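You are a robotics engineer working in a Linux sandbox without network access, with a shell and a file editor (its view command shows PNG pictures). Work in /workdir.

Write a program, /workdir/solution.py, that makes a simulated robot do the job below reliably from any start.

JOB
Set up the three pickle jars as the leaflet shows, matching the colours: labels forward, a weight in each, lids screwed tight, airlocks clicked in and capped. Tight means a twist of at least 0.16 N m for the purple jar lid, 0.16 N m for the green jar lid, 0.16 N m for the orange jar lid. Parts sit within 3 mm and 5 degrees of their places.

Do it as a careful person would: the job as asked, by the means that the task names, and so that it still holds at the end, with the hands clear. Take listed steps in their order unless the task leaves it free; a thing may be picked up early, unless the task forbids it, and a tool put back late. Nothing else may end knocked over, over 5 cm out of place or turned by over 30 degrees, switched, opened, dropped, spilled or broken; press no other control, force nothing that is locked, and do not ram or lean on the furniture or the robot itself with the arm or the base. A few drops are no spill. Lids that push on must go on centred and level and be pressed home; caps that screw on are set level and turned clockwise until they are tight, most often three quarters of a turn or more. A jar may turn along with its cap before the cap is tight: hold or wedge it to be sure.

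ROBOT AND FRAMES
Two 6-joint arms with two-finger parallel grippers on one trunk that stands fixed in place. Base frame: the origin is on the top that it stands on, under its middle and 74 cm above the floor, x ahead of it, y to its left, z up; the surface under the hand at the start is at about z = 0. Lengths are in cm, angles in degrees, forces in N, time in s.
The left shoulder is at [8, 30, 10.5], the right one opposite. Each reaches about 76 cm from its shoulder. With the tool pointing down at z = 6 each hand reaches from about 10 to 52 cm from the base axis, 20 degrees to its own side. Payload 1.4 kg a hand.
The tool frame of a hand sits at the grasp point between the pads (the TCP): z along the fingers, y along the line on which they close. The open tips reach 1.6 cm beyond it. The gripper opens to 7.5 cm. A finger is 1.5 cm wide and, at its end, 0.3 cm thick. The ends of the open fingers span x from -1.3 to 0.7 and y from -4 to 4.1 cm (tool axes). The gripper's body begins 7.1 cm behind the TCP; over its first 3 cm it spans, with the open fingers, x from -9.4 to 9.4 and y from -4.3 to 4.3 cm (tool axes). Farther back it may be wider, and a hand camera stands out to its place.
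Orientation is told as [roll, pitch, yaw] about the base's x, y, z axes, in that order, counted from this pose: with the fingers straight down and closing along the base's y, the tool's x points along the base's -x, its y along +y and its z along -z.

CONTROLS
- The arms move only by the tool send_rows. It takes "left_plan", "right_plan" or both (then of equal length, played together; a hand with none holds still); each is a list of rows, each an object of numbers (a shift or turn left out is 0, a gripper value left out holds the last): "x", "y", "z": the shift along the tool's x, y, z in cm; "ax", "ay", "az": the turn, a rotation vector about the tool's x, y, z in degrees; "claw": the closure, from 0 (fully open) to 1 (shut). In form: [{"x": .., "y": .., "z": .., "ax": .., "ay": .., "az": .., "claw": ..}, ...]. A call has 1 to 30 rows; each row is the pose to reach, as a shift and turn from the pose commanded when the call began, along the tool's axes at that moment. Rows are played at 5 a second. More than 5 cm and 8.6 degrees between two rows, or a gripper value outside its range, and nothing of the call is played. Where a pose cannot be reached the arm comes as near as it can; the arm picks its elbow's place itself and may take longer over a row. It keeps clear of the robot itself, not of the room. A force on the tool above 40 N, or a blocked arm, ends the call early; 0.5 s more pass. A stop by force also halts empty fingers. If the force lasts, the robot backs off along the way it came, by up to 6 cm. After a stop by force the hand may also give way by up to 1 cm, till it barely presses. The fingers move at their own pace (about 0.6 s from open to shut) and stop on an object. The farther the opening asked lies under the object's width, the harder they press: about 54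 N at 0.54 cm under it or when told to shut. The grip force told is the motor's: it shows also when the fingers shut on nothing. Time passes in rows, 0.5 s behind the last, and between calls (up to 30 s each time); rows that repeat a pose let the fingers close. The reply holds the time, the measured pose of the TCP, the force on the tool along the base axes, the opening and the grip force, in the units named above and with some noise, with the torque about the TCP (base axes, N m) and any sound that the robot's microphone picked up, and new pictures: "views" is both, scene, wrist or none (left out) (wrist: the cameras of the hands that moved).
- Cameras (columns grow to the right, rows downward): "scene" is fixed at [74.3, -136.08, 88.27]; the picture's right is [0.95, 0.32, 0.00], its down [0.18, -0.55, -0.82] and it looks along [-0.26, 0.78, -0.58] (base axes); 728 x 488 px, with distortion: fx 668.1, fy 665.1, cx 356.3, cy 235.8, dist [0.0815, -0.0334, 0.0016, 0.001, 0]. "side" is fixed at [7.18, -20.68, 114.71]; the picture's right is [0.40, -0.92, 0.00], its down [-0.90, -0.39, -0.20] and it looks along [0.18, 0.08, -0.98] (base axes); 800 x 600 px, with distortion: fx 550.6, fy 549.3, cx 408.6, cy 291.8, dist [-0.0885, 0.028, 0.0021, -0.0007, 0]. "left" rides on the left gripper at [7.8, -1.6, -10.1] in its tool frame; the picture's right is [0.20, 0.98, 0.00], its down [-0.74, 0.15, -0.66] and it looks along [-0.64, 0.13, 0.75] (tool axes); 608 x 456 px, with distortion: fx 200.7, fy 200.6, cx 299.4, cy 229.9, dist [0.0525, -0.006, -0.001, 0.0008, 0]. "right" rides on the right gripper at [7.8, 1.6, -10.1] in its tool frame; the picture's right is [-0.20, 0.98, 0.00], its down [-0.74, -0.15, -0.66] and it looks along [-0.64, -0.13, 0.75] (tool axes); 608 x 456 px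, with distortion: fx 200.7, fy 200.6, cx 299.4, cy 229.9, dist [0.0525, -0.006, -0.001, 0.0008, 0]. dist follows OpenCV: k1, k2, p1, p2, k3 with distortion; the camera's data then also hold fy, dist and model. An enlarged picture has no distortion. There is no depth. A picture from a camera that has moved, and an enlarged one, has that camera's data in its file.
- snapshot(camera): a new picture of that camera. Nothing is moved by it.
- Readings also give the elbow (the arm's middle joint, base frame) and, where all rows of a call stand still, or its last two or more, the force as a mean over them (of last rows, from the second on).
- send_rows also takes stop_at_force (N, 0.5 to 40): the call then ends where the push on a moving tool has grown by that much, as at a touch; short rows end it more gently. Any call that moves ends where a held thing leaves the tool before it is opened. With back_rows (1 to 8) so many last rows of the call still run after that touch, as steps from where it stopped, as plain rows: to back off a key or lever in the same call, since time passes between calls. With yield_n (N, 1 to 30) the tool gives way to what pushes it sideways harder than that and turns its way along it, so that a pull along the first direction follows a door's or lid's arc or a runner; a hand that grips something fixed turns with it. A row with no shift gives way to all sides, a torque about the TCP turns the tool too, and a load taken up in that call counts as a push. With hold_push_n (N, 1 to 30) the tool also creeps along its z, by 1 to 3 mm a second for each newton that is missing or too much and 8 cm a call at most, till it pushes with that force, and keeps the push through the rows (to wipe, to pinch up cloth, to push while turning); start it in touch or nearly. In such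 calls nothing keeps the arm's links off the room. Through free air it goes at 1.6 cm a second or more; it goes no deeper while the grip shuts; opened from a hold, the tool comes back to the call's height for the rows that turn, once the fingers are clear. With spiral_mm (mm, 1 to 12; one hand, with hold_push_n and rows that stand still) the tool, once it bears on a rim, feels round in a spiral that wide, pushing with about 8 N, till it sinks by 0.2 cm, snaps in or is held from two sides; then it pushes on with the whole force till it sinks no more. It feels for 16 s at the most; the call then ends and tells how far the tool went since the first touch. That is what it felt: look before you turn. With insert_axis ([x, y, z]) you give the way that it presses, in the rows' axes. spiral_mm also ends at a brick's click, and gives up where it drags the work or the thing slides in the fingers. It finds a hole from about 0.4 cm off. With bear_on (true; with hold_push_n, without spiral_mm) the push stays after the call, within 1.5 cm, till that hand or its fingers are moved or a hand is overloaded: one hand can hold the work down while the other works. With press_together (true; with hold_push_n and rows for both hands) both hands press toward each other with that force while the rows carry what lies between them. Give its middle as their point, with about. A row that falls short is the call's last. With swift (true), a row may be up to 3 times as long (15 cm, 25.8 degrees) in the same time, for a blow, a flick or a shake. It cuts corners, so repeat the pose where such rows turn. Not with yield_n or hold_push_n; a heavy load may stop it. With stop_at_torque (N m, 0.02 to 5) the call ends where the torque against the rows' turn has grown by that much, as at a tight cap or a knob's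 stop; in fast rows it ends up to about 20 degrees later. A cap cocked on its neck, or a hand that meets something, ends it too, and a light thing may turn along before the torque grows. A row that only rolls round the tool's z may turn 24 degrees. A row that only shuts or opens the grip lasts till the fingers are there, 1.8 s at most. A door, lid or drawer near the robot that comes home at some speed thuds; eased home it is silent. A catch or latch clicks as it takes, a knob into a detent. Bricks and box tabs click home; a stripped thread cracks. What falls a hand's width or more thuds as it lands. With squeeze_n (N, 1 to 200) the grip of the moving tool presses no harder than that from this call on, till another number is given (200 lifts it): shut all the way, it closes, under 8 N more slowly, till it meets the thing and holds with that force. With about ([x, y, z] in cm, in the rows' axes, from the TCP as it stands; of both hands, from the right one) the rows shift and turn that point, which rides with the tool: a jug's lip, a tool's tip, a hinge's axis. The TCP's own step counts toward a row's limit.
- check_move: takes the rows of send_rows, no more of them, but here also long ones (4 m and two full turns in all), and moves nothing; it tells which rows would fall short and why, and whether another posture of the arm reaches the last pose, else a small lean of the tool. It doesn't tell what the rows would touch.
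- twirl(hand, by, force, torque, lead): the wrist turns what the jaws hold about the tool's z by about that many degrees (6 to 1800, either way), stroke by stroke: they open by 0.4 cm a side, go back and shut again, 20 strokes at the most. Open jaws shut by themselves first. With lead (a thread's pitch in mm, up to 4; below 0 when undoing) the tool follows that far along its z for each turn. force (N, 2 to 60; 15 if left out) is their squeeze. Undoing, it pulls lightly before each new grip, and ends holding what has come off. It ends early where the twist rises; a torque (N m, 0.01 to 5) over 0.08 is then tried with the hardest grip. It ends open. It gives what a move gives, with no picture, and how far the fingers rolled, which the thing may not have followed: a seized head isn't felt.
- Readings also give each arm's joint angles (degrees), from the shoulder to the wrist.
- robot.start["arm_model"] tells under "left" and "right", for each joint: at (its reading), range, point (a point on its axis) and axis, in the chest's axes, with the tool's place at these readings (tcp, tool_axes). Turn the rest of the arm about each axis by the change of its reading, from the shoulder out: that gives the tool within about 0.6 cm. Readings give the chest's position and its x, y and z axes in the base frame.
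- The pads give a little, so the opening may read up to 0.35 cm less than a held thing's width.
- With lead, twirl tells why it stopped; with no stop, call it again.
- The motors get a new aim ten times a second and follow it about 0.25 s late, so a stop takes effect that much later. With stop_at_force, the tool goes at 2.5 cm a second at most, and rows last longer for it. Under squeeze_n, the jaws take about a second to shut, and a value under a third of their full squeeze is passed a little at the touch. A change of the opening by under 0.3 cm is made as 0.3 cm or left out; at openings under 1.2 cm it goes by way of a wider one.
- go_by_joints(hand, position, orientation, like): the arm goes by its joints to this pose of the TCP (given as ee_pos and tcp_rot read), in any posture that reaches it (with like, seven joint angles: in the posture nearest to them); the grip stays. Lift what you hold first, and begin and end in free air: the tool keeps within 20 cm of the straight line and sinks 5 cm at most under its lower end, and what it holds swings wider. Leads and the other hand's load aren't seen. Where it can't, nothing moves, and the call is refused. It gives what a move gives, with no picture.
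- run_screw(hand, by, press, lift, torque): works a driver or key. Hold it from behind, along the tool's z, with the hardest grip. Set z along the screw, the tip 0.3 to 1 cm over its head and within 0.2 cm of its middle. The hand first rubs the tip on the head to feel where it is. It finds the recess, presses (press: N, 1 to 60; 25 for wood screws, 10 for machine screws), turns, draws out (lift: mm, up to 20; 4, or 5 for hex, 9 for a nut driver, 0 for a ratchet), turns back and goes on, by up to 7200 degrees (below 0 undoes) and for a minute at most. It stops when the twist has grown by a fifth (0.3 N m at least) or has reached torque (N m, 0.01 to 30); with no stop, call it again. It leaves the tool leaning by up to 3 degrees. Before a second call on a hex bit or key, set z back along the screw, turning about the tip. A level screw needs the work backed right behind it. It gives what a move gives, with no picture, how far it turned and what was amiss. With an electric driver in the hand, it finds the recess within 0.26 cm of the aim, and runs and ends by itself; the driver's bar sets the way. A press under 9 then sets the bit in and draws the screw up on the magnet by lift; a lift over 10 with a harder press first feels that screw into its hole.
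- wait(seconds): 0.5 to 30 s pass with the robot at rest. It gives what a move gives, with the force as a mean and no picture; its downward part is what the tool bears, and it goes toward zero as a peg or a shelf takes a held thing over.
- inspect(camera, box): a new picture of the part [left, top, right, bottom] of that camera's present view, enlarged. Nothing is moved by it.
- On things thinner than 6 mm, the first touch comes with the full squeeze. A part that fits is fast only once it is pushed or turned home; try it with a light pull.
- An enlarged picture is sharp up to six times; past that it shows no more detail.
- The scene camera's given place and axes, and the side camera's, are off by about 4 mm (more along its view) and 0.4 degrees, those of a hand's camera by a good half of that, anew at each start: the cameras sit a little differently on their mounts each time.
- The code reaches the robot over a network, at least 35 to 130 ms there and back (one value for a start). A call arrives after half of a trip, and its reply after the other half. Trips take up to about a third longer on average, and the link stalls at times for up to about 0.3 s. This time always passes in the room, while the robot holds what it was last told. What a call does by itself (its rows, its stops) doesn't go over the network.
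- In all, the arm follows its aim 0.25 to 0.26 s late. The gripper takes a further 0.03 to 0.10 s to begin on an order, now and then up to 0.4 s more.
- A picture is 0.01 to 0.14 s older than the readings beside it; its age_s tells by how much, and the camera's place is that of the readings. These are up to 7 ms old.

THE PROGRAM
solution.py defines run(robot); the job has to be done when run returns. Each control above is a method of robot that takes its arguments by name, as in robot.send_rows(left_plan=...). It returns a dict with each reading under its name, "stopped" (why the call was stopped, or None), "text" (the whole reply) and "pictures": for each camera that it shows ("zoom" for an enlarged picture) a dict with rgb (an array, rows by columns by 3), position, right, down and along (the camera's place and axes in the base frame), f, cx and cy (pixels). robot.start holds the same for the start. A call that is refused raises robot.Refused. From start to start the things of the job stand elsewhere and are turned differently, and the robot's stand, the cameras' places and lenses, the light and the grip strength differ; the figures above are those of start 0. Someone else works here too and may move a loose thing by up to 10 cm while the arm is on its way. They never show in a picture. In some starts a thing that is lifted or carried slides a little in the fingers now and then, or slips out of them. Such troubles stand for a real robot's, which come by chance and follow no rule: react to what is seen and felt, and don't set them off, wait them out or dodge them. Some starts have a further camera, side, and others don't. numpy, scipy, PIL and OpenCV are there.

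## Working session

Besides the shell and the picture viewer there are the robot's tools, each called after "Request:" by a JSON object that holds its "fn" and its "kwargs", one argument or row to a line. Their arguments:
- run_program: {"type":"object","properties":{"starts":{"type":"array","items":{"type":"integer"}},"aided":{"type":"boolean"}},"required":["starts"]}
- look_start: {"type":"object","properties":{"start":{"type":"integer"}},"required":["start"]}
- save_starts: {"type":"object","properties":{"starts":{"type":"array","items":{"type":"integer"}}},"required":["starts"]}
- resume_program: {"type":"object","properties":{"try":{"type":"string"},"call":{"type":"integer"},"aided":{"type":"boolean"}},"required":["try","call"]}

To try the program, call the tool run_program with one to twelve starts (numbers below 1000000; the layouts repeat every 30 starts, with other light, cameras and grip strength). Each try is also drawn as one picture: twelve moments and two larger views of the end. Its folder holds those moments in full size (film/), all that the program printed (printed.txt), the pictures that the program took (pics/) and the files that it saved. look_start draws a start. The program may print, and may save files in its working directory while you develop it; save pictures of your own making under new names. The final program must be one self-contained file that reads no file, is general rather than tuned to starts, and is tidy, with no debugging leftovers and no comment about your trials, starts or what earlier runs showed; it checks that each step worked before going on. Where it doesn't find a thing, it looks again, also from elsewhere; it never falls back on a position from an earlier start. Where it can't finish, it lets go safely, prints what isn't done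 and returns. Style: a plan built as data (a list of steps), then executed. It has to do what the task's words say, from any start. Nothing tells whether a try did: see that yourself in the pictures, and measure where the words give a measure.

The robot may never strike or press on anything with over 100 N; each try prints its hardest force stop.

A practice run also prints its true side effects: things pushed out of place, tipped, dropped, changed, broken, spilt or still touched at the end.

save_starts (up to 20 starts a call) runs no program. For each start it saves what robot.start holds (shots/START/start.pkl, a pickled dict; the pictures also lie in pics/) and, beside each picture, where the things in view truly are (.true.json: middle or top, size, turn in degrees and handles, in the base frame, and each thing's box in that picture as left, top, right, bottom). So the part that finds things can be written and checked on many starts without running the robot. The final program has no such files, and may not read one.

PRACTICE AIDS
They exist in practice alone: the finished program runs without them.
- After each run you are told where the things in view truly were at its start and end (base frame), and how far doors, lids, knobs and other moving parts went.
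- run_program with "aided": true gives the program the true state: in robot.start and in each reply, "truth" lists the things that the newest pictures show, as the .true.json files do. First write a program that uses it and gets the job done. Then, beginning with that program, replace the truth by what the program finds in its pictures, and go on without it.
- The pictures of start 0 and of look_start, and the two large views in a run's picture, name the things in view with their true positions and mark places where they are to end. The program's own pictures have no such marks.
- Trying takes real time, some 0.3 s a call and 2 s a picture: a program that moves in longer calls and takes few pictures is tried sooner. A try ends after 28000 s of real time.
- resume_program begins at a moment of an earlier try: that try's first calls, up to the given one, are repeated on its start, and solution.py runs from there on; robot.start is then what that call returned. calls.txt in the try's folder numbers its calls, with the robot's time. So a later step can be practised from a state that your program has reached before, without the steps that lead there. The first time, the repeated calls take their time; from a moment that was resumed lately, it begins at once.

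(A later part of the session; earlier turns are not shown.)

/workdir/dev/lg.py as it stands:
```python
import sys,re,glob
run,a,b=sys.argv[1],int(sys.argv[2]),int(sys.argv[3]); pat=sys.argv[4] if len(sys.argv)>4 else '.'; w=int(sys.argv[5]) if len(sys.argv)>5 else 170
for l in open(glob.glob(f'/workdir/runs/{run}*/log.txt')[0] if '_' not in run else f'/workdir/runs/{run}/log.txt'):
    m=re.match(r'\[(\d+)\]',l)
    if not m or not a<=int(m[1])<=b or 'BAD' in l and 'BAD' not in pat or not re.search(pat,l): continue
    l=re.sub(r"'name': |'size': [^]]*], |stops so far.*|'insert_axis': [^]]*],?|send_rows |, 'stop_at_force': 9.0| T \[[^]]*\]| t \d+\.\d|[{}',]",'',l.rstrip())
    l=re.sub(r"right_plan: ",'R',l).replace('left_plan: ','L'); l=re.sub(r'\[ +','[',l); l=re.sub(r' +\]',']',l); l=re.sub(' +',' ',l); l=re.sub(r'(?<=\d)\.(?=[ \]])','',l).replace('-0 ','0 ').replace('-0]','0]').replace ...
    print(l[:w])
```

```bash
cd /workdir; cat src/i_finder.py
```

```text
# ---------------------------------------------------------------- finding the things

# A weight may pass for a cap, but no cap for a weight; so the weight is tried first.
WANTED = [(kind, colour) for kind in ('lid', 'airlock', 'jar') for colour in COLOURS] + 3 * [('weight', None), ('cap', None)]
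# The piece that tells a part from others of its colour, and how well it and the whole have to fit.
TELLING = {'jar': (0, 0.33), 'weight': (1, 0.42), 'lid': (2, 0.45), 'airlock': (2, 0.42), 'cap': (1, 0.48)}


def table_spots(step):
    """Spots of the table's plane about as far out as the arms reach."""
    spots = grid(np.arange(-4, 95, step), np.arange(-115, 115, step), (0,))
    return spots[np.min([norm(spots - base) for base in BASES.values()], 0) < 88]


def spots_round(middle, reach, step):
    return middle * [1, 1, 0] + grid(*2 * [np.arange(-reach, reach + 0.01, step)], (0,))


class Finder(Bench):
    def __init__(self, robot):
        super().__init__(robot)
        self.cameras = [FixedCamera(robot, name) for name in ('side', 'scene') if name in robot.start['pictures']]
        self.pockets = {}  # each colour's x along the rack
        self.homes = []  # the stand as it was first seen, if it has been
        self.let_downs = []  # things that were not there when the hand came for them

    def missing(self):
        return list(collections.Counter(WANTED) - collections.Counter((thing.kind, thing.colour) for thing in self.things))

    def seat(self, kind, colour):
        return self.calibration.rack() @ frame([self.pockets[colour], 0, SHAPES[kind].seat])

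    def fitted(self, kind, colour):
        return next((thing for thing in self.find(kind) if thing.pocket == colour), None)

    def on_table(self, kind, spots):
        """The poses in which a thing may lie at those of the spots that are free."""
        taken = ROBOT_SOLIDS + solids_of(self.things)
        return spread(stances(kind), spots[clearance(as_balls(spots[:, None] + Z), taken, 2.0) > 0.8])

    def places(self, kind):
        """The poses among which a thing is sought."""
        spots, rack = table_spots({'rack': 2, 'leaflet': 3, 'stand': 1.5}.get(kind, 0.8)), place(self.calibration.rack())
        if kind == 'rack':
            return spread(stances(kind), spots[(spots[:, 0] > 10) & (norm(spots) < 80)])
        poses = self.on_table(kind, spots[norm(spots - rack) < 70])
        if kind == 'leaflet':
            return poses[(norm(place(poses) - rack) > 20) & ((unit(place(poses) - rack) * poses[:, :3, 1]).sum(1) > 0.75)]
        return poses

    def seek_large(self, kind, eyes):
        """Find the rack, the leaflet or the stand. True if it is known now."""
        if self.find(kind):
            return True
        thing = Thing(kind, None, np.eye(4))
        fits = [locate(self.view(eye, thing), thing, self.places(kind), 8, 5 if kind == 'leaflet' else 3) for eye in eyes]
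        found = best_of(found for found in fits if found and found.quality > SEEN[kind] + 0.1 and found.in_sight > 0.45)
        if not found:
            return False
        thing.pose = found.pose
        self.things.append(thing)
        if kind == 'rack':
            self.calibration.state[-3:] = *place(thing.pose)[:2], bearing(thing.pose[:3, 0])
        elif kind == 'stand':
            self.homes = self.homes or [Thing(kind, None, thing.pose)]
            thing.pose = swung(thing.pose, 180 * (thing.pose[:3, 0] @ self.homes[0].pose[:3, 0] < 0))
        return True

    def identify(self, eye, colour, spot):
        """Enlarge a spot. Returns the part of this colour (None: white) that it shows most likely, and the merit of that."""
        view = self.view(eye, Thing('cap', None, frame(spot)), spot + grid((-4.5, 4.5), (-4.5, 4.5), (0, 9 if colour else 2)))
        choices = [(None, -1)]
        for kind in dict.fromkeys(kind for kind, wanted in WANTED if wanted == colour):
            thing, (piece, least) = Thing(kind, colour, frame(spot)), TELLING[kind]
            found = locate(view, thing, self.poses_near(kind, spot), 3 if kind in ROUND else 6, 1.0)
            if found and found.in_sight > 0.45:
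                thing.pose = found.pose
                if kind == 'jar':
                    note_labels(view, thing, found)
                doubts = sum(old.kind == kind and norm(old.middle - thing.middle) < 2 for old in self.let_downs)
                choices.append((thing, (found.quality + found.by_piece[piece]) / 2 - least - 0.06 * doubts))
                if choices[-1][1] > 0.05:
                    break
        return max(choices, key=lambda choice: choice[1])

    def pocket_spots(self):
        """The middles of the pockets that are thought to be empty."""
        spots = apply(self.calibration.rack(), np.outer(POCKETS, X))
        return [spot for spot in spots if all(norm((thing.middle - spot)[:2]) > 2.5 for thing in self.things if thing.kind in PARTS)]

    def poses_near(self, kind, spot):
        """The poses in which a part may rest near a spot: on the table, or in the pocket there."""
        for pocket in self.pocket_spots():
            if norm(pocket - spot) < 2.5:
                poses = stances(kind, (0, 25, 50, 180) if kind == 'airlock' else None)
                return spread(poses, spots_round(pocket, 0.5 if kind == 'jar' else 2.5, 0.5) + POCKET_FLOOR * Z)
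        return self.on_table(kind, spots_round(spot, 4, 0.4))

    def candidates(self, eye):
        """Give the parts, with their merits, that this eye sees where one of the missing ones may be."""
        tried = []
        for kind, colour in self.missing():
            if (kind, colour) not in self.missing():
                continue
            sought = Thing(kind, colour, np.eye(4))
            view = self.view(eye, sought)
            if colour is None:
                view.screens += [thing.points() for thing in self.find('rack') + self.find('stand')]
            poses = likely_poses(view, sought, self.places(kind), 3 if colour else 8, 5)
            pockets = [spot for spot in self.pocket_spots() if view.shows(view.pixel(spot)) and eye in self.cameras]
            for spot in [place(pose @ frame(sought.shape.middle * Z)) * [1, 1, 0] for pose in poses] + pockets:
                if (kind, colour) in self.missing() and not any(old == colour and norm(at - spot) < 2.5 for old, at in tried):
                    tried.append((colour, spot))
                    yield self.identify(eye, colour, spot)

    def is_new(self, thing):
        """Whether a part is one of the missing ones, and at a free place."""
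        others = solids_of(self.besides(*self.find('rack')))
        return (thing.kind, thing.colour) in self.missing() and clearance(as_balls(thing.middle), others) > 0.5

    def seek_parts(self, eyes, checked):
        """Find those of the missing parts that these eyes see; go closer to doubtful ones, and note the spots checked."""
        doubtful = []
        for eye in eyes:
            for thing, merit in self.candidates(eye):
                if merit > 0.12 and self.is_new(thing):
                    self.things.append(thing)
                elif merit > -0.1:
                    doubtful.append((thing, merit))
        for thing, merit in sorted(doubtful, key=lambda choice: -choice[1]):
            spot = thing.middle * [1, 1, 0]
            looks = sum(norm(spot - old) < 2.5 for old in checked)
            if self.is_new(thing) and looks < (3 if merit > -0.03 else 1):
                checked.append(spot)
                self.allow_for_missing()
                with contextlib.suppress(Trouble):
                    arm = self.arm_for(spot)
                    self.engage(arm)
                    self.face(arm, thing.middle, 14, bearing(spot - BASES[arm.hand]) + (0, 70, -70)[looks], 15)
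                    thing, merit = self.identify(arm, thing.colour, spot)
                if merit > 0 and self.is_new(thing):
                    self.things.append(thing)

    def allow_for_missing(self):
        """Keep the arms above the parts that may be anywhere."""
        height = max(({'jar': 9.6, 'airlock': 7.6}.get(kind, 2.5) for kind, _ in self.missing()), default=0)
        self.unseen = [block(200, 200, 0, height)] if height else []

    def eyes(self):
        return self.cameras + [arm for arm in self.arms.values() if arm.calibrated]

    def poses_to_search_from(self):
        """Move the arms to one pose after another, and give the eyes that have a new view each time."""
        yield self.eyes()
        for hand, outward in itertools.product(('right', 'left'), (60, -20, PARKING)):
            with contextlib.suppress(Trouble):
                self.rise(self.arms[hand])
                self.park(self.arms[hand], outward)
                yield self.eyes()
        for arm in (self.arms['right'], self.arms['left']):
            for distance, heading in itertools.product((45, 22, 65), range(-60, 91, 30)):
                spot = BASES[arm.hand] * [1, 1, 0] + distance * spin(Z, heading if arm.hand == 'right' else -heading)[:3, 0]
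                if clearance(as_balls(spot + Z), self.walls + solids_of(self.find('leaflet'))) > 3:
                    with contextlib.suppress(Trouble):
                        self.engage(arm)
                        self.face(arm, spot, 22, tilt=10)
                        yield [arm]

    def search(self):
        """Look from ever new places until no part is missing."""
        checked = []
        for eyes in self.poses_to_search_from():
            self.seek_large('stand', eyes)
            self.seek_parts(eyes, checked)
            self.allow_for_missing()
            if not self.missing():
                return self.fence_in()
        self.unseen = []
        raise Trouble('not found: ' + ', '.join(str(Thing(*wanted, None)) for wanted in self.missing()))

    def lose(self, thing):
        self.things.remove(thing)
        raise Trouble(f'the {thing} is no longer where it was')

    def review(self, *exempt):
        """Check with the fixed cameras that the loose things are where they were."""
        unchecked = [thing for thing in self.besides(*exempt) if thing.loose]
        for camera in self.cameras:
            view = camera.look() if unchecked else None
            for thing in unchecked[:]:
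                view.screens = self.screens(thing)
                if view.shows(view.pixel(thing.points())).all() and view.hides(thing.points()).mean() < 0.1:
                    poses = spread(thing.pose[None], spots_round(0 * Z, 0.8, 0.4))
                    if contrasts(view, likeness(view, thing), thing.kind, poses).max() > 0.2:
                        unchecked.remove(thing)
                    elif all(self.measure(eye, thing) is None for eye in self.cameras):
                        self.lose(thing)

    def read_label(self, jar):
        """Turn a jar's frame so that its label is in front."""
        def sure():
            return np.ptp(np.sort(jar.labels)[-2:]) > 0.6

        for camera in self.cameras:
            if not sure():
                self.measure(camera, jar, 0.5)
        arm = self.arm_for(jar.middle)
        azimuths = bearing(jar.pose[:3, 1]) + 90 * np.arange(4)
        for face in np.argsort(np.abs(wrapped(azimuths - bearing(jar.middle - BASES[arm.hand])))):
            if not sure() and jar.labels[face] > -0.7:
                with contextlib.suppress(Trouble):
                    self.engage(arm)
                    self.face(arm, jar.middle, 10, azimuths[face], 25)
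                    self.measure(arm, jar)
        face = np.argmax(jar.labels)
        jar.pose, jar.labels = jar.pose @ FACES[face], np.roll(jar.labels, -face)

    def align(self, camera):
        """Correct a fixed camera's pose, so that it sees the rack where the arm does."""
        rack, = self.find('rack')
        view = self.view(camera, rack, rack.points() + 3 * np.sign(rack.points() - rack.middle))
        leeway = freedom(rack.pose, place(camera.pose), camera.pose[:3, :3], [0.6, 0.6, 0.7], [0.4] * 3)
        found = fit(view, rack, rack.pose, leeway, search_reaches(3 * view.focal[0] / view.depth(rack.middle)))
        if found.quality > SEEN['rack'] and found.in_sight > 0.3:
            camera.pose = rack.pose @ np.linalg.inv(found.pose) @ camera.pose

    def read_rack(self):
        """Turn the rack's frame so that its labels are in front, and tell the pockets by their colours."""
        rack, = self.find('rack')
        arm, labels = self.arms['right'], np.zeros((2, 3, 3))
        nearer = 180 * ((rack.middle - BASES[arm.hand]) @ rack.pose[:3, 1] < 0)
        for along, side in itertools.product((0, -8, 8), (nearer, nearer + 180)):
            with contextlib.suppress(Trouble):
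                self.face(arm, place(rack.pose @ spin(Z, side) @ frame([along, -4.5, 1])), 12, bearing(rack.pose[:3, 1]) + side)
                seen = self.sight_rack(arm)
                labels += rack_labels(self.view(arm, rack), rack.pose if seen is None else seen)
            (best, face, order), (second, *_), *_ = sorted(
                ((labels[face, range(3), order].sum(), face, order)
                 for face in range(2) for order in itertools.permutations(range(3))), reverse=True)
            if best > second + 0.2:
                self.calibration.state[-1] += 180 * face
                rack.pose = self.calibration.rack()
                self.pockets = {COLOURS[colour]: x for colour, x in zip(order, POCKETS)}
                return
        raise Trouble("the rack's labels cannot be made out")

    def survey(self):
        """Find the rack and the leaflet, and learn the errors of the right arm and the fixed cameras."""
        self.things, self.unseen = [], [block(200, 200, 0, 9.6)]
        for outward in (None, PARKING, 50, -20):
            for arm in self.arms.values() if outward else ():
                with contextlib.suppress(Trouble):
                    self.park(arm, outward)
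            if self.seek_large('rack', self.cameras) and any(
                    self.seek_large('leaflet', eyes) for eyes in (self.cameras, self.arms.values())):
                break
        else:
            raise Trouble('the rack and the leaflet are not both in sight')
        self.fence_in()
        self.park(self.arms['left'])
        self.calibrate(self.arms['right'])
        self.park(self.arms['right'])
        for camera in self.cameras:
            self.align(camera)
```

```bash
cd /workdir; cat src/j_handling.py src/k_job.py
```

```text
# ---------------------------------------------------------------- taking things up and bringing them somewhere

SQUEEZE = {'jar': 50, 'weight': 40, 'lid': 40, 'airlock': 40, 'cap': 20, 'stand': 40}


class Handler(Finder):
    def __init__(self, robot):
        super().__init__(robot)
        self.under_way = []  # things for which others are being cleared away

    def among(self, things):
        """For each arm, the solids that it has to keep clear of among these things."""
        return {arm: self.solids(arm, things) for arm in self.arms.values()}

    def rests(self, thing, others):
        """Poses, by spot and yaw, amid the things and so on the table, at the spots where a thing has room."""
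        amid = cv2.convexHull(np.float32([other.middle[:2] for other in self.things] + [base[:2] for base in BASES.values()]))
        spots = np.array([spot for spot in grid(np.arange(8, 70, 4), np.arange(-72, 72, 4))
                          if cv2.pointPolygonTest(amid, tuple(spot), True) > 0])
        poses = resting(thing, spots, np.arange(0, 360, 30.0))
        room = room_round(thing, poses, ROBOT_SOLIDS + solids_of(others + self.homes))
        return poses[np.argsort(-room.max(1))[:max(12, (room.max(1) > 3.5).sum())]]

    def next_move(self, thing, goals, extras, others):
        """The next move that brings a thing nearer to one of the goals among these other things, or None."""
        return cheapest_move(thing, goals, extras, self.rests(thing, others), self.among(others))

    def bring(self, thing, goals, extras):
        """Take a thing up so that it can go to one of the goals. Returns the move that has begun."""
        for _ in range(30):
            self.review(thing)
            if thing.kind == 'jar':
                self.read_label(thing)
            move = self.next_move(thing, goals, extras, self.besides(thing))
            if move is None:
                self.get_at(thing, goals, extras)
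            elif self.pick(thing, move):
                if move.final:
                    return move
                self.put_down(move.arm, move.end[None])
        raise Trouble(f'the {thing} could not be taken up')

    def shift(self, thing, goals, extras=0.0):
        """Put a thing on the table at one of the goals."""
        move = self.bring(thing, goals, np.reshape(extras, (-1, 1)))
        self.put_down(move.arm, move.end[None])

    def approach(self, arm, thing, hover, opening):
        """Go to a pose over a thing and measure it. Returns its pose, or None if it lies otherwise than planned."""
        self.engage(arm)
        arm.set_opening(opening)
        self.travel(arm, hover)
        return self.sight(arm, thing, 1.0)

    def sight(self, arm, thing, doubt):
        """The pose of a thing under the hand, or None if it lies otherwise than was thought."""
        before = thing.pose @ frame(thing.shape.middle * Z)
        seen = self.measure(arm, thing, doubt)
        if seen is None:
            self.let_downs.append(thing)
            arm.shunned.append(arm.tool)
            self.lose(thing)
        change = between(before, thing.pose @ frame(thing.shape.middle * Z))
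        if norm(change[:3]) < 1.0 and norm(change[3:]) < 6:
            return None if thing.labels.argmax() else seen
        thing.labels = 0.5 * thing.labels
        return None

    def pick(self, thing, move):
        """Take a thing and lift it. False if that has to be planned anew."""
        arm, rise = move.arm, RISE[thing.kind] * Z
        thing.pose = move.start
        seen = self.approach(arm, thing, moved(move.tools[0], rise), OPENING[thing.kind])
        if seen is None:
            return False
        arm.settle(moved(seen @ move.grasp, rise), 0.2)
        seen = self.sight(arm, thing, 0.5)
        if seen is None:
            return False
        arm.shunned.append(move.tools[0])
        arm.settle(moved(seen @ move.grasp, 0.5 * Z), 0.4)
        arm.settle(seen @ move.grasp, 0.15)
        if not arm.grip(thing, SQUEEZE[thing.kind]):
            raise Trouble(f'the fingers did not close on the {thing}')
        arm.shunned.pop()
        arm.held, arm.hold = thing, np.linalg.inv(arm.tool) @ seen
        arm.hold[1, 3] -= place(arm.hold @ frame(thing.shape.grip_z * Z))[1]
        arm.first_hold = arm.hold
        arm.withdraw(3 * Z)
        self.measure_held(arm)
        shift, turn = slide(arm.first_hold, arm.hold)
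        if shift > 1.0 or turn > 12:
            self.touch_down(arm, seen)
        return arm.held is not None

    def easiest(self, arm, ends, extras=0.0):
        """Of these poses, the one to which the arm best brings its load as that sits in the fingers."""
        tools, solids, opening = ends @ np.linalg.inv(arm.hold), self.solids(arm), OPENING[arm.held.kind]
        costs = extras + hardship(arm, tools, opening, solids, 0.1) + 0.3 * hardship(arm, moved(tools, 3 * Z), opening, solids, 0.1)
        if not np.isfinite(costs.min()):
            raise Askew(f'the {arm.held} sits too askew in the fingers')
        return ends[costs.argmin()]

    def carry(self, arm, ends, height, extras=0.0):
        """Bring the load to a height over the easiest of these poses, which is returned."""
        end = self.easiest(arm, ends, extras)
        self.travel(arm, moved(end @ np.linalg.inv(arm.hold), height * Z))
        self.measure_held(arm)
        return self.easiest(arm, end[None])

    def lower(self, arm, pose, height, tolerance):
        """Bring the load to a height over a pose close by."""
        arm.settle(moved(pose @ np.linalg.inv(arm.hold), height * Z), tolerance)

    def let_go(self, arm):
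        arm.check_load()
        thing = arm.held
        thing.pose, arm.held = arm.load, None
        arm.set_opening(min(OPENING[thing.kind], thing.shape.grip_width + (0.6 if thing.kind == 'weight' else 1.6)))
        arm.withdraw(RISE[thing.kind] * Z)

    def put_down(self, arm, ends, extras=0.0):
        try:
            end = self.carry(arm, ends, 3, extras)
        except Askew:
            arm.hold = arm.first_hold
            end = self.easiest(arm, ends, extras)
            self.travel(arm, moved(end @ np.linalg.inv(arm.hold), 4 * Z))
        self.touch_down(arm, end)

    def touch_down(self, arm, end):
        """Lower the load until it rests on the table at about this pose, and let it go."""
        thing = arm.held
        with contextlib.suppress(Trouble):
            self.lower(arm, end, 0.7, 0.25)
        arm.press(2)
        self.let_go(arm)
        thing.pose = end
        self.sight(arm, thing, 1.0)

    def set_aside(self, arm):
        """Put the load down at a free spot close by."""
        thing = arm.held
        rests = self.rests(thing, self.besides(thing)).reshape(-1, 4, 4)
        room = room_round(thing, rests, self.solids(arm))
        self.put_down(arm, rests, np.where(room < 0.5, np.inf, 3 * ramp(room, 3.5, 0) + 0.03 * norm(place(rests) - place(arm.tool))))

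    def recover(self):
        """After trouble, get both hands empty and clear of things."""
        for arm in self.arms.values():
            arm.take(self.robot.wait(seconds=0.5))
            if arm.has_lost_load:
                self.things.remove(arm.held)
                arm.held = None
            if arm.gripping and not arm.held:
                arm.set_opening(arm.opening + 1.6)
            self.rise(arm)
            if arm.held:
                self.measure_held(arm)
                self.set_aside(arm)

    def get_at(self, thing, goals, extras):
        """Drag a thing that cannot be taken up where it lies, or clear away something that is in the way."""
        ends = np.array([thing.middle, place(goals[0])])
        near = sorted((other for other in self.besides(thing, *self.under_way) if other.loose),
                      key=lambda other: min(solid.distance(ends).min() for solid in other.solids()))
        for away in [[]] + [[other] for other in near[:5]] + [near[:count] for count in (2, 3, 5, len(near))]:
            others = self.besides(thing, *away)
            action = away and self.next_move(thing, goals, extras, others) or cheapest_drag(thing, self.among(others))
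            if action:
                return self.clear_for(thing, action, away) if away else self.drag(thing, action)
        raise Trouble(f'the {thing} is out of reach')

    def clear_for(self, thing, action, blockers):
        """Set aside the one of the blockers that is most in the way of an action."""
        arm, tools = action.arm, action.tools
        needed = np.concatenate([carried(tools, hand_balls(arm.hand, FULLY_OPEN)), arm_balls(arm.hand, backward(arm.hand, tools))], 1)
        needed = np.vstack([*needed, as_balls(thing.points())])
        blocker = min(blockers, key=lambda other: clearance(needed, other.solids(), 20))
        rests = self.rests(blocker, self.besides(blocker)).reshape(-1, 4, 4)
        gaps = np.array([clearance(needed, blocker.solids(rest), 6) for rest in rests])
        if blocker.kind == 'stand':
            gaps[rests[:, :3, 0] @ self.homes[0].pose[:3, 0] < 0.2] = 0
        self.under_way.append(thing)
        try:
            self.shift(blocker, rests, np.where(gaps < 2, np.inf, 6 - gaps + 0.03 * norm(place(rests) - blocker.middle)))
        finally:
            self.under_way.pop()

    def drag(self, thing, drag):
        arm = drag.arm
        seen = self.approach(arm, thing, drag.tools[1], 0)
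        if seen is None:
            return
        hook = moved(drag.hook, thing.middle * [1, 1, 0] + (place(seen) - place(thing.pose)))
        arm.settle(moved(hook, 0.6 * Z), 0.3)
        arm.press(2)
        arm.move(moved(arm.tool, drag.pull), 0.3, **arm.pushing(2))
        arm.withdraw(4 * Z)
        thing.pose = moved(thing.pose, drag.gain)
        self.sight(arm, thing, 1.5)


# ---------------------------------------------------------------- the job

# How each part is set on its seat: how high over it the hand stops, the push that follows, and how high it then rests.
SETTING = {'jar': (0.5, 3, 0), 'weight': (0.4, 1.5, 0), 'lid': (1.1, 3, 0.8), 'airlock': (0.25, 0, 0.15), 'cap': (0.15, 3, 0)}
TWIST = 0.3  # N m; well over the 0.16 that count as tight
THREAD = 700  # about how far a lid turns from resting on its thread to tight
ATTEMPTS = 8


class Job(Handler):
    def entries(self, thing, colour):
        """The poses from which a part goes into its seat."""
        return likenesses(thing, moved(self.seat(thing.kind, colour), (thing.shape.entry + 0.5) * Z))

    def order(self):
        """The pockets, beginning with the one that the others would stand in front of."""
        return sorted(COLOURS, key=lambda colour: -min(norm(place(self.seat('jar', colour)) - base) for base in BASES.values()))

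    def in_its_turn(self, thing, colour):
        """The other things as they will stand when a part's turn comes."""
        turns = list(itertools.product(PARTS, self.order()))
        before = turns[:turns.index((thing.kind, colour))]
        return ([Thing(kind, pocket, self.seat(kind, pocket), pocket) for kind, pocket in before]
                + [other for other in self.besides(thing) if (other.kind, other.colour) not in before
                   and other.kind not in ('stand', *PARTS[:PARTS.index(thing.kind)])] + self.homes)

    def lay_out(self):
        """Fetch the parts that would be hard to reach once the jars stand in the rack."""
        for thing in sorted((thing for thing in self.things if thing.kind in PARTS and thing.loose),
                            key=lambda thing: min(norm(thing.middle - base) for base in BASES.values())):
            colour = thing.colour or self.order()[-1]
            solids = self.among(self.in_its_turn(thing, colour))
            if taking_cost(thing, solids) < 5:
                continue
            rests = self.rests(thing, self.besides(thing))
            parking = {arm: grasp_costs(arm, thing, rests.reshape(-1, 4, 4), solids[arm]) for arm in solids}
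            ending = {arm: grasp_costs(arm, thing, self.entries(thing, colour), solids[arm]) + blindness(thing) for arm in solids}
            self.shift(thing, rests.reshape(-1, 4, 4), onward_costs(thing, rests, parking, ending))

    def aim(self, arm, kind, colour):
        """A seat as the arm has to aim at it from here."""
        rack = self.sight_rack(arm)
        seat = self.seat(kind, colour) if rack is None else rack @ frame([self.pockets[colour], 0, SHAPES[kind].seat])
        if kind in ('airlock', 'cap'):
            lid = self.measure(arm, self.fitted('lid', colour), 0.4)
            if lid is not None:
                seat[:3, 3] = place(lid) + (SHAPES[kind].seat - SHAPES['lid'].seat) * Z
        return seat

    def put_in(self, kind, colour):
        """Set a part on its seat, unless it is there."""
        if self.fitted(kind, colour):
            return
        parts = [thing for thing in self.find(kind) if thing.loose and thing.colour in (None, colour)]
        thing = min(parts, key=lambda thing: taking_cost(thing, self.among(self.besides(thing))))
        arm = self.bring(thing, self.entries(thing, colour), blindness(thing)).arm
        entry = self.carry(arm, self.entries(thing, colour), 1.5)
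        for tolerance in (0.15, 0.06):
            seat = self.aim(arm, kind, colour)
            seat = swung(seat, bearing(entry[:3, 0]) - bearing(self.seat(kind, colour)[:3, 0]))
            self.lower(arm, seat, thing.shape.entry + 0.6, tolerance)
            self.measure_held(arm)
        if thing.labels.argmax():
            raise Trouble(f'the label of the {thing} is not in front')
        height, push, rest = SETTING[kind]
        self.lower(arm, seat, thing.shape.entry + 0.6, 0.08)
        snaps = arm.snaps
        self.lower(arm, seat, height, 0.2)
        if push:
            arm.press(push)
        self.let_go(arm)
        thing.pose, thing.pocket, thing.clicked = moved(self.seat(kind, colour), rest * Z), colour, arm.snaps > snaps
        self.confirm(arm, thing, moved(seat, rest * Z))

    def confirm(self, arm, thing, expected):
        """Check that a part that has been let go stands at its place."""
        seen = self.measure(arm, thing, 0.5)
        for turn in (0, 50, -50):
            if seen is None:
                self.face(arm, thing.middle, 8, bearing(thing.middle - BASES[arm.hand]) + turn)
                seen, expected = self.measure(arm, thing, 0.5), thing.pose
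        if seen is None:
            self.lose(thing)
        off = place(seen) - place(expected)
        if norm(off[:2]) > 0.45 or abs(off[2]) > 0.6 or lean(seen) > 7:
            thing.pose, thing.pocket = seen, None
            raise Trouble(f'the {thing} does not sit right')

    def reach_over(self, thing, choices, extras, opening):
        """Go over a fitted part with the easiest of some tool poses. Returns the arm, that pose, and where the part is seen."""
        solids = self.among(self.besides(thing))
        costs = {arm: extras + hardship(arm, choices, opening, solids[arm]) + 3 * (not arm.calibrated) for arm in solids}
        arm = min(costs, key=lambda arm: costs[arm].min())
        if not np.isfinite(costs[arm].min()):
            raise Trouble(f'the {thing} is out of reach')
        tool = choices[costs[arm].argmin()]
        self.engage(arm)
        arm.set_opening(opening)
        self.travel(arm, moved(tool, 3 * Z))
        seen = self.measure(arm, thing, 0.5)
        if seen is None:
            arm.shunned.append(tool)
            self.lose(thing)
        return arm, tool, seen

    def stroke(self, arm, lid, point):
        """The tool poses of the longest clockwise turn about a point on the lid."""
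        azimuths = bearing(point - BASES[arm.hand]) + np.arange(60, -61, -5)
        strokes = []
        for tilt in (20, 25, 15, 30, 35, 40, 45):
            tools = frame(point) @ facing(azimuths, tilt) @ frame(-Z)
            easy = hardship(arm, tools, FULLY_OPEN, self.solids(arm, self.besides(lid))) < 3
            strokes += [tools[list(run)] for fine, run in itertools.groupby(range(len(tools)), easy.__getitem__) if fine]
        longest = max(strokes, key=lambda tools: min(len(tools), 19), default=())
        if len(longest) < 5:
            raise Trouble(f'there is no room to turn the {lid}')
        return longest

    def screw_lid(self, colour):
        """Turn the lid stroke by stroke until it resists twice at the start of a stroke."""
        self.put_in('lid', colour)
        lid = self.fitted('lid', colour)
        azimuths, tilts = grid(AZIMUTHS, (20, 30, 40)).T
        grip = lid.shape.grip_z * Z
        arm, _, seen = self.reach_over(lid, frame(place(lid.pose) + grip) @ facing(azimuths, tilts) @ frame(-Z), tilts / 20, FULLY_OPEN)
        point, first, stops = place(seen) + grip, lid.turned, 0
        tools = self.stroke(arm, lid, point)
        self.travel(arm, moved(tools[0], 3 * Z))
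        while stops < 2:
            if lid.turned > first + 2 * THREAD:
                raise Trouble(f'the {lid} does not get tight')
            sunk = SETTING['lid'][2] * (min(lid.turned, THREAD) - min(first, THREAD)) / THREAD
            arm.settle(moved(tools[0], -sunk * Z), 0.15)
            if not arm.grip(lid, 30):
                raise Trouble(f'the fingers did not close on the {lid}')
            start = arm.tool
            turns = turned(start, np.outer(-5 * np.arange(1, len(tools)), Z), point)
            stopped = arm.follow(turns, stop_at_torque=TWIST, **arm.pushing(3))
            angle = norm(between(start, arm.tool)[3:])
            lid.turned += angle
            stops = stops + 1 if stopped and angle < 20 else 0
            arm.set_opening(7.2)
            if stops < 2:
                arm.follow(np.array([*turns[:int(angle / 5)][::-1], start]))
        arm.withdraw(RISE['lid'] * Z)
        lid.pose = self.seat('lid', colour)
        self.confirm(arm, lid, self.aim(arm, 'lid', colour))

    def click_airlock(self, colour):
        """Set the airlock into its grommet, take it anew from above and press it home."""
        self.put_in('airlock', colour)
        airlock = self.fitted('airlock', colour)
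        if airlock.clicked:
            return
        azimuths, tilts = grid(AZIMUTHS, (10, 20, 30, 40)).T
        choices = frame(place(airlock.pose) + 5.6 * Z) @ facing(azimuths, tilts) @ frame(-Z)
        arm, tool, seen = self.reach_over(airlock, choices, np.abs(tilts - 15) / 15, OPENING['airlock'])
        arm.settle(moved(tool, place(seen @ frame(5.6 * Z)) - place(airlock.pose) - 5.6 * Z), 0.1)
        if not arm.grip(airlock, 200):
            raise Trouble(f'the fingers did not close on the {airlock}')
        snaps = arm.snaps
        arm.bear_down(32)
        airlock.clicked = arm.snaps > snaps
        arm.set_opening(OPENING['airlock'])
        arm.withdraw(3 * Z)
        if not airlock.clicked:
            raise Trouble(f'the {airlock} has not clicked')
        airlock.pose = self.seat('airlock', colour)

    def put_stand_back(self):
        """Put the airlock stand back, if it has been set aside or pushed."""
        for stand, home in zip(self.find('stand'), self.homes):
            change = between(home.pose, stand.pose)
            if norm(change[:3]) > 3 or norm(change[3:]) > 18:
                self.shift(stand, home.pose[None])

    def check_stand(self):
        """Look at the airlock stand anew, and put it back if need be."""
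        self.clear_hands()
        for stand in self.find('stand'):
            if all(self.measure(camera, stand) is None for camera in self.cameras):
                self.things.remove(stand)
        if self.homes and not any(self.seek_large('stand', eyes) for eyes in self.poses_to_search_from()):
            raise Trouble('the airlock stand is not in sight')
        self.put_stand_back()

    def empty_hands(self):
        """Set down, straight below, whatever is still held."""
        for arm in self.arms.values():
            if arm.held:
                arm.move(moved(arm.tool, -place(arm.tool)[2] * Z), 0.5, stop_at_force=GENTLE)
                self.let_go(arm)

    def clear_hands(self):
        for arm in self.arms.values():
            self.park(arm)

    def plan(self):
        """The steps of the job, each as what it is to do and a call that does it."""
        per_jar = [('stand the {} jar in its pocket, label forward', functools.partial(self.put_in, 'jar')),
                   ('put a weight in the {} jar', functools.partial(self.put_in, 'weight')),
                   ('screw the {} lid on', self.screw_lid),
                   ('click the {} airlock in', self.click_airlock),
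                   ('cap the {} airlock', functools.partial(self.put_in, 'cap'))]
        return [('bring the parts within reach', self.lay_out),
                ('put the airlock stand back', self.put_stand_back),
                *((text.format(colour), functools.partial(action, colour)) for text, action in per_jar for colour in self.order()),
                ('see that the airlock stand is at its place', self.check_stand),
                ('take the hands away', self.clear_hands)]

    def attempt(self, action):
        """Do a step, anew after any trouble. Returns the last trouble if it stays undone."""
        trouble = None
        for _ in range(ATTEMPTS):
            try:
                if trouble:
                    self.recover()
                if self.arms['right'].calibrated and (trouble or self.missing()):
                    self.search()
                return action()
            except (Trouble, self.robot.Refused) as error:
                trouble = error
        return trouble

    def execute(self, steps):
        """Do the steps in their order. True if all are done."""
        for index, (_, action) in enumerate(steps):
            trouble = self.attempt(action)
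            if trouble:
                self.give_up()
                print(f'Stopped, because {trouble}. Not done:', *(text for text, _ in steps[index:]), sep='\n- ')
                return False
        return True

    def give_up(self):
        for action in (self.recover, self.put_stand_back, self.empty_hands, self.clear_hands):
            with contextlib.suppress(Trouble, self.robot.Refused):
                action()


def run(robot):
    job = Job(robot)
    looking = [('find the rack', job.survey), ("read the rack's labels", job.read_rack)]
    if job.execute(looking) and job.execute(job.plan()):
        print('The three jars are set up.')
    else:
        print('The job is not finished.')
```

```bash
cd /workdir/dev; cat full.py harness.py | head -220; python lg.py 028_start0 660 700 . 220
```

```text
"""Runs the built program with logging; the truth (aided) is used for the log only."""
from harness import *
import jars
from jars import *
def pack(view):
    v=View.__new__(View); v.__dict__.update(view.__dict__)
    v.image=cv2.imencode('.png',np.clip(view.image,0,255).round().astype(np.uint8))[1]; return v
def unpack(v):
    v.image=cv2.imdecode(v.image,1).astype(np.float32); return v
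def instrument(P):
    os.makedirs('fits',exist_ok=True); rec=[]; of=jars.fit
    def fit(view,thing,*a,**k):
        f=of(view,thing,*a,**k); rec.append((view,thing,f,a)); return f
    jars.fit=fit
    def note(tag,view,thing,f,start,ok,extra=''):
        t=P.true(thing) if thing.kind in NAMES_KINDS else None
        mid=place(f.pose)+f.pose[:3,2]*{'jar':4.7,'weight':1.225}.get(thing.kind,thing.shape.middle)
        P.say(f'  {tag}',thing,'ok' if ok else 'NO','q %.2f vis %.2f'%(f.quality,f.in_sight),np.array(f.by_piece) if tag=='identify' else '','moved',between(start,f.pose).round(1),'at',mid,'lean %.1f'%lean(f.pose),*(['err',mid-t['centre'],'tilt',t['tilt'],'yaw',t['yaw'],'%.0f'%bearing(f.pose[:3,2 if thing.kind=='airlock' else 0])] if t else []),extra)
        im=dbg.draw(view,thing,start,k=1,col=(255,0,0)); im=dbg.draw(view,thing,f.pose,im,k=1)
        fn=f'fits/{P.n:04d}_{tag}_{thing.kind}'; Image.fromarray(im).save(fn+'.jpg',quality=85)
        pickle.dump((pack(view),thing,start,f,t),open(fn+'.pkl','wb'))
    def wrap(cls,name,getthing):
        f0=getattr(cls,name)
        def g(s,*a,**k):
            rec.clear(); th=getthing(s,*a); start=None if th is None else (a[0].load if name=='measure_held' else th.pose).copy()
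            r=f0(s,*a,**k)
            if name=='identify':
                for kind in PARTS:
                    c=[x for x in rec if x[1].kind==kind]
                    if c:
                        b=best_of(x[2] for x in c); view,thing,_,aa=next(x for x in c if x[2] is b); thing=Thing(kind,thing.colour,b.pose)
                        note(name,view,thing,b,aa[0],r[0] is not None and r[0].kind==kind,'merit %.2f'%r[1])
            elif rec:
                b=best_of(x[2] for x in rec); note(name,rec[0][0],th,b,start,r is not None and r is not False,getattr(a[0],'name',getattr(a[0],'hand',''))+(f' labels {np.round(th.labels,1)}' if th.kind=='jar' else ''))
            return r
        setattr(cls,name,g)
    wrap(Job,'measure',lambda s,eye,th,*a:th); wrap(Job,'measure_held',lambda s,arm:arm.held); wrap(Job,'sight_rack',lambda s,arm:s.find('rack')[0]); wrap(Job,'identify',lambda s,*a:None)
    trace(P,Job,['survey','search','lay_out','pick','put_down','drag','clear_for','read_rack','check_stand','get_at','put_in','screw_lid','click_airlock','put_stand_back','calibrate','recover','set_aside','lose','clear_hands'])
    oa=Job.attempt
    def attempt(s,action):
        def act():
            try: return action()
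            except (Trouble,P.Refused) as e: P.troubles.append(f'{P.n}: {e}'); raise
        s.step=getattr(s,'step',-3)+1; checkpoint(P,s,f'{s.step:02d}_{P.n}') if s.step>=0 else None
        P.say('cpu %.0f'%time.process_time()); return oa(s,act)
    Job.attempt=attempt; P.troubles=[]
    os_=Job.search
    def search(s):
        os_(s)
        for th in s.things:
            c=[t for t in P.all if NAMES.get(t['name'])==(th.kind,th.colour)]
            if c and th.kind!='leaflet':
                t=min(c,key=lambda t:norm(np.array(t['centre'])-th.middle)); e=norm((th.middle-t['centre'])[:2])
                if e>1.6: P.say('BAD',th,th.middle,t); P.troubles.append(f'{P.n}: BAD {th} {e:.1f}')
    Job.search=search
NAMES_KINDS=(*PARTS,'stand')
def finish(P):
    print('calls',P.n,'t',P.last_t,'cpu %.0f'%time.process_time(),'MB',__import__('resource').getrusage(0).ru_maxrss//1024,*P.troubles[:14],sep=' | ')
def run(robot,no_side=False):
    if no_side: robot.start['pictures'].pop('side',None)
    P=Proxy(robot); instrument(P); oi=Job.__init__
    def init(s,r): oi(s,r); P.B=s
    Job.__init__=init
    try: jars.run(P)
    except Capped: print('CAPPED')
    finally: finish(P)
def resume(robot,path,upto=None):
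    P,B,_=restore(robot,path); instrument(P); k=B.step; B.step-=1
    try: B.execute(B.plan()[k:upto])
    finally: finish(P)
import sys, os, time, pickle, numpy as np, cv2
sys.path.insert(0,'/workdir/dev')
import jars as J, dbg
from PIL import Image
np.set_printoptions(precision=2,suppress=True,linewidth=220)
cv2.setNumThreads(1)
NAMES={'jar of cabbage':('jar','purple'),'jar of beans':('jar','green'),'jar of carrots':('jar','orange'),'pickle weight':('weight',None),'airlock cap':('cap',None),'leaflet':('leaflet',None),'airlock stand':('stand',None)}
for c in J.COLOURS: NAMES[c+' jar lid']=('lid',c); NAMES[c+' airlock']=('airlock',c)
def from_truth(t):
    k,c=NAMES[t['name']]; x,y,z=t['centre']
    if k=='airlock':
        T=J.frame([x,y,z],t['yaw']*J.Z)@J.spin(J.Y,t['tilt'])@J.spin(J.Z,180)@J.frame(-3.35*J.Z)
    else: T=J.frame([x,y,t['foot_top_z'][0]],t['yaw']*J.Z)
    return J.Thing(k,c,T)
CAP=1700
class Capped(Exception): pass
class Proxy:
    def __init__(s,robot,n=0):
        s.robot=robot; s.start=robot.start; s.Refused=robot.Refused; s.n=n; s.truth=robot.start.get('truth') or []; s.log=open('log.txt','a'); s.last=None; s.last_t=0; s.B=None; s.all=list(s.truth)
    def say(s,*a):
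        print(f'[{s.n}]',*a,file=s.log,flush=True)
    def __getattr__(s,name):
        f=getattr(s.robot,name)
        def call(**kw):
            if s.n>=CAP: raise Capped
            r=f(**kw); s.n+=1; s.last=r; s.last_t=r.get('t',s.last_t)
            if r.get('pictures') and r.get('truth'): s.watch(r['truth'])
            if r.get('pictures') and r.get('truth'): s.truth=r['truth']; s.all=s.truth+[t for t in s.all if not any(u['name']==t['name'] and (np.linalg.norm(np.subtract(u['centre'],t['centre']))<1 or t['name'] not in('pickle weight','airlock cap')) for u in s.truth)]
            extra=[l for l in r['text'].split('\n') if l and not l.startswith(('t:','left_','right_','chest','right joints allow','left joints allow','truth'))]
            if name not in('snapshot','inspect'):
                h='left' if 'left_plan' in kw or kw.get('hand')=='left' else 'right'
                o={k:(v if not k.endswith('plan') else len(v)) for k,v in kw.items()}
                s.say(name,o,'t',r.get('t'),'pos',r.get(h+'_ee_pos'),'F',r.get(h+'_mean force') or r.get(h+'_contact_force'),'T',r.get(h+'_ft_torque'),'w',r.get(h+'_grip_width'),r.get(h+'_finger_force'),*(['STOP',r['stopped']] if r['stopped'] else []),*extra)
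            return r
        return call
    def watch(s,truth):
        for t in truth:
            c=[u for u in s.all if u['name']==t['name']]
            if not c or 'centre' not in t: continue
            u=min(c,key=lambda u:np.linalg.norm(np.subtract(u['centre'],t['centre'])))
            d=np.linalg.norm(np.subtract(u['centre'],t['centre']))
            held=[a.held for a in getattr(s.B,'arms',{}).values() if a.held]
            if (d>0.05 or abs(u.get('tilt',0)-t.get('tilt',0))>1 or abs(J.wrapped(u['yaw']-t['yaw']))>2) and not any(NAMES.get(t['name'])==(h.kind,h.colour) and np.linalg.norm(h.middle[:2]-t['centre'][:2])<3 for h in held):
                s.say('   ~',t['name'],u['centre'],'->',t['centre'],'yaw',u['yaw'],t['yaw'],'tilt',t.get('tilt'))
    def true(s,thing):
        c=[t for t in s.truth if NAMES.get(t['name'])==(thing.kind,thing.colour)]
        if not c: return None
        return min(c,key=lambda t:np.linalg.norm(np.array(t['centre'])-thing.middle))
def hook(P,save_views=True):
    of=J.fit
    os.makedirs('fits',exist_ok=True); cnt=[0]
    def fit(view,thing,start,freedom,reaches=(20,10,5,3)):
        f=of(view,thing,start,freedom,reaches)
        t=P.true(thing); cnt[0]+=1
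        mid=J.place(f.pose)+f.pose[:3,2]*{'jar':4.7,'weight':1.225}.get(thing.kind,thing.shape.middle)
        P.say('  fit',thing,'q %.2f'%f.quality,'vis %.2f'%f.in_sight,'moved',J.between(start,f.pose),'at',mid,'lean %.1f'%J.lean(f.pose),*(['err',mid-t['centre'],'tilt',t['tilt'],'yaw',t['yaw'],'%.1f'%J.bearing(f.pose[:3,2 if thing.kind=='airlock' else 0])] if t else []))
        if save_views:
            im=dbg.draw(view,thing,start,k=1,col=(255,0,0)); im=dbg.draw(view,thing,f.pose,im,k=1)
            Image.fromarray(im).save(f'fits/{P.n:04d}_{cnt[0]:03d}_{thing.kind}.jpg',quality=90)
            v=J.View.__new__(J.View); v.__dict__.update(view.__dict__); v.image=np.clip(view.image,0,255).round().astype(np.uint8)
            pickle.dump((v,thing,start,freedom,reaches,t),open(f'fits/{P.n:04d}_{cnt[0]:03d}_{thing.kind}.pkl','wb'))
        return f
    J.fit=fit
def link(B,P):
    B.robot=P
    if P: P.B=B
    for a in [*B.arms.values(),*getattr(B,'cameras',[])]: a.robot=P
def checkpoint(P,B,name,extra=None):
    link(B,None); pickle.dump((P.n,B,extra),open(f'cp_{name}.pkl','wb')); link(B,P)
    P.say('CHECKPOINT',name)
def restore(robot,path):
    n,B,extra=pickle.load(open(path,'rb')); P=Proxy(robot,n); link(B,P)
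    return P,B,extra
def trace(P,cls,names):
    for name in names:
        def wrap(f,name):
            def g(s,*a,**k):
                def short(x):
                    if isinstance(x,J.Thing): return f'{x}@{x.middle}'
                    if isinstance(x,J.Arm): return x.hand
                    if isinstance(x,J.FixedCamera): return x.name
                    if isinstance(x,np.ndarray) and x.shape==(4,4): return str(J.place(x))
                    if isinstance(x,J.Move): return f'Move({x.arm.hand} cost {x.cost:.1f} {"final" if x.final else "via"} to {J.place(x.end)} tilts {180-J.lean(x.tools)})'
                    if isinstance(x,J.Drag): return f'Drag({x.arm.hand} cost {x.cost:.1f} gain {x.gain} tilt {180-J.lean(x.hook):.0f})'
                    if isinstance(x,np.ndarray): return f'arr{x.shape}' if x.size>3 else str(x)
                    if isinstance(x,list): return str([short(y) for y in x])
                    return str(x)
                P.say('==',name,*map(short,a))
                try: return f(s,*a,**k)
                except J.Trouble as e: P.say('!!',name,e); raise
            g.__name__=name
            return g
        setattr(cls,name,wrap(getattr(cls,name),name))
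[660] R1 pos [26.62 -4.16 6.0] F [-0.8 -2.5 -0.7] w 7.48 0.0
[661] m orange lid ok q 0.93 vis 1.00 moved [0 0.2 0.2 0 0 0] at [26.22 -3.55 1.37] lean 0.0 err [-0.18 0.15 0.17] tilt 0 yaw -146.0 50 right
[662] R1 pos [26.6 -3.98 6.22] F [0.3 -2.9 -0.8] w 7.48 0.0
[663] R1 pos [26.6 -4.08 6.28] F [-0.9 -1.3 -0.5] w 7.48 0.2
[664] m orange lid ok q 0.91 vis 1.00 moved [0 -0.1 0.2 0.1 0 0] at [26.3 -3.6 1.37] lean 0.1 err [-0.1 0.1 0.17] tilt 0 yaw -146.0 50 right
[665] R7 pos [26.34 -4.22 3.1] F [0.1 -0.1 0.6] w 7.48 0.1
[666] R2 pos [26.49 -4.15 2.46] F [1.2 0.9 0.7] w 7.48 0.0
[667] R5 squeeze_n: 40 pos [26.48 -4.04 2.38] F [-0.21 -0.61 0.03] w 5.78 36.7
[668] R3 pos [26.55 -4.12 5.31] F [-0.2 0.3 -2.4] w 5.78 36.3
[669] held orange lid ok q 0.69 vis 0.89 moved [0 0.1 0 0.4 0.2 0.1] at [26.25 -3.6 4.27] lean 0.5 err [-0.05 0 0.27] tilt 0 yaw -146.0 50 right
[670] R23 pos [46.94 -30.72 14.7] F [2.3 -0.5 1.7] w 5.78 35.8
[671] R1 pos [47.08 -30.49 14.37] F [-2.5 -0.4 -1.2] w 5.78 36.3
[672] held orange lid ok q 0.67 vis 0.89 moved [0 0 0 -0.2 -0.2 0.2] at [47.28 -30.45 13.32] lean 0.2 err [-0.02 0.15 -0.18] tilt 1 yaw 159.0 -5 right
[673] sight_rack rack ok q 0.91 vis 0.18 moved [-0.1 0.1 0 0.1 0.1 0.1] at [40.25 -23.27 1.18] lean 0.2 right
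[674] R3 pos [47.23 -30.38 12.93] F [3.6 -0.7 0.8] w 5.78 35.8
[675] held orange lid ok q 0.67 vis 0.89 moved [0 0 0 0 0 0.2] at [47.42 -30.34 11.9] lean 0.3 err [-0.08 0.06 -0.1] tilt 1 yaw 159.0 -5 right
[676] sight_rack rack ok q 0.92 vis 0.20 moved [-0.1 0.1 0 0.1 0.1 0.1] at [40.25 -23.31 1.19] lean 0.1 right
[677] R1 pos [47.21 -30.34 13.01] F [3.4 0.2 0.3] w 5.78 36.4
[678] R1 pos [47.21 -30.39 13.01] F [3.3 -1.0 1.1] w 5.78 36.9
[679] R1 pos [47.14 -30.45 13.03] F [3.5 0.3 1.4] w 5.78 36.2
[680] held orange lid ok q 0.67 vis 0.89 moved [0 0 0 0 -0.1 0.2] at [47.35 -30.45 12] lean 0.5 err [-0.05 -0.05 -0.1] tilt 1 yaw 158.0 -5 right
[681] R2 pos [47.3 -30.38 12.52] F [0.3 -0.3 0.7] w 5.78 36.7
[682] R1 pos [47.28 -30.38 12.3] F [2.2 1.3 5.2] w 5.78 36.5
[683] R6 hold_push_n: 3 pos [47.32 -30.35 12.27] F [0.43 -0.11 3.43] w 5.78 36.6
[684] R2 pos [47.33 -30.42 12.27] F [-2.63 0.01 -0.9] w 7.38 0.0
[685] R4 pos [47.23 -30.39 16.22] F [-3.5 0.4 -1.7] w 7.38 0.1
[686] ~ pickle weight [47.3 -30.5 8.4] -> [47.1 -30.4 8.4] yaw -107.0 -112.0 tilt 0
[686] ~ jar of carrots [47.4 -30.5 5.5] -> [47.4 -30.4 5.5] yaw -44.0 -45.0 tilt 0
[686] ~ orange jar lid [47.4 -30.4 12.1] -> [45.2 -30.5 10.2] yaw 158.0 117.0 tilt 47
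[686] m orange lid NO q 0.35 vis 0.94 moved [-1.2 -1.3 -0.7 3.6 -8.6 0] at [45.37 -30.5 10.12] lean 9.3 err [0.17 0 -0.08] tilt 47 yaw 117.0 -45 right
[687] R7 pos [43.39 -30.41 17.4] F [3.6 0.5 1.3] w 7.38 0.0
[688] m orange lid NO q 0.13 vis 1.00 moved [-0.4 -1.2 -0.6 3.3 -3.4 0] at [46.07 -31.02 10.2] lean 4.8 err [0.87 -0.52 0] tilt 47 yaw 117.0 -45 right
[689] R11 pos [44.84 -33.2 17.66] F [0.1 -0.6 0.3] w 7.38 0.0
[690] m orange lid NO q 0.17 vis 1.00 moved [-1.6 -0.8 -0.4 3.2 5.1 0] at [45.65 -30.03 10.44] lean 6.1 err [0.45 0.47 0.24] tilt 47 yaw 117.0 -45 right
[691] R21 pos [44.33 -27.53 17.45] F [-0.7 -0.1 -1.5] w 7.38 0.1
[692] m orange lid NO q 0.10 vis 1.00 moved [-1.2 -0.1 0.4 3.3 -2.9 0] at [46.27 -29.76 11.25] lean 4.4 err [1.07 0.74 1.05] tilt 47 yaw 117.0 -45 right
[692] == lose orange lid@[47.3 -30.49 10.8]
[692] !! lose the orange lid is no longer where it was
[692] !! put_in the orange lid is no longer where it was
[692] !! screw_lid the orange lid is no longer where it was
[692] == recover
[693] wait seconds: 0.5 pos [44.33 -27.54 17.47] F [0.22 -0.28 -0.4] w 7.38 0.0
[694] wait seconds: 0.5 pos [44.33 -27.53 17.47] F [0.51 -0.23 -0.25] w 7.38 0.1
[694] == search
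[697] identify orange jar ok q 0.28 vis 0.89 [0.27 0.4 0 0 0 0 0] moved [-0.3 -0.9 0 0 0 -0.4] at [2.39 -52.63 4.68] lean 0.0 err [-45.01 -22.23 -0.82] tilt 0 yaw -45.0 45 merit -0.05
[697] identify orange lid NO q 0.13 vis 1.00 [0.24 0.05 0] moved [0.1 -0.8 0 0 0 0] at [-1.54 -48.24 1.19] lean 0.0 err [-46.74 -17.74 -9.01] tilt 47 yaw 117.0 0 merit -0.05
[697] identify orange airlock NO q 0.15 vis 1.00 [0.84 0.45 0.11 0 0.09 0.13] moved [-0.3 -0.4 -0.2 -4.9 5.2 -0.2] at [-0.42 -46.74 1.48] lean 84.8 err [-17.12 -10.74 -0.02] tilt 90 yaw -180.0 -65 merit -0.05
[699] identify orange jar NO q 0.08 vis 0.86 [0 0.02 0.02 0 0 0.14 0] moved [-0.1 -1.3 0.4 0 0 -1] at [56.09 -46.02 5.09] lean 0.0 err [8.69 -15.62 -0.41] tilt 0 yaw -45.0 44 merit -0.22
[699] identify orange lid NO q 0.24 vis 0.56 [0.55 0 0] moved [-0.9 0.8 -1 0 0 0] at [55.14 -44.96 0.23] lean 0.0 err [9.94 -14.46 -9.97] tilt 47 yaw 117.0 0 merit -0.22
[699] identify orange airlock ok q 0.23 vis 0.61 [0.49 0.45 0.17 0 0.16 0.28] moved [-0.1 -0.4 0.2 2.9 0.5 0.4] at [53.49 -44.62 1.44] lean 89.4 err [36.79 -8.62 -0.06] tilt 90 yaw -180.0 153 merit -0.22
[700] identify orange jar NO q 0.15 vis 0.44 [0.27 0.08 0.04 0 0 0.01 0] moved [0 -0.1 -0.2 0 0 1.9] at [48.92 -37.41 4.54] lean 0.0 err [1.52 -7.01 -0.96] tilt 0 yaw -45.0 77 merit -0.19
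[700] identify orange lid NO q 0.26 vis 0.35 [0.49 0 0] moved [0.4 -0.4 0.3 0 0 0] at [48.79 -38.18 1.49] lean 0.0 err [3.59 -7.68 -8.71] tilt 47 yaw 117.0 0 merit -0.19
[700] identify orange airlock ok q 0.26 vis 0.57 [0.63 0.72 0.19 0 0.13 0.34] moved [0.1 -0.1 0 2.3 -1 -0.1] at [47.38 -38.84 1.5] lean 91.0 err [30.68 -2.84 0] tilt 90 yaw -180.0 -58 merit -0.19
```

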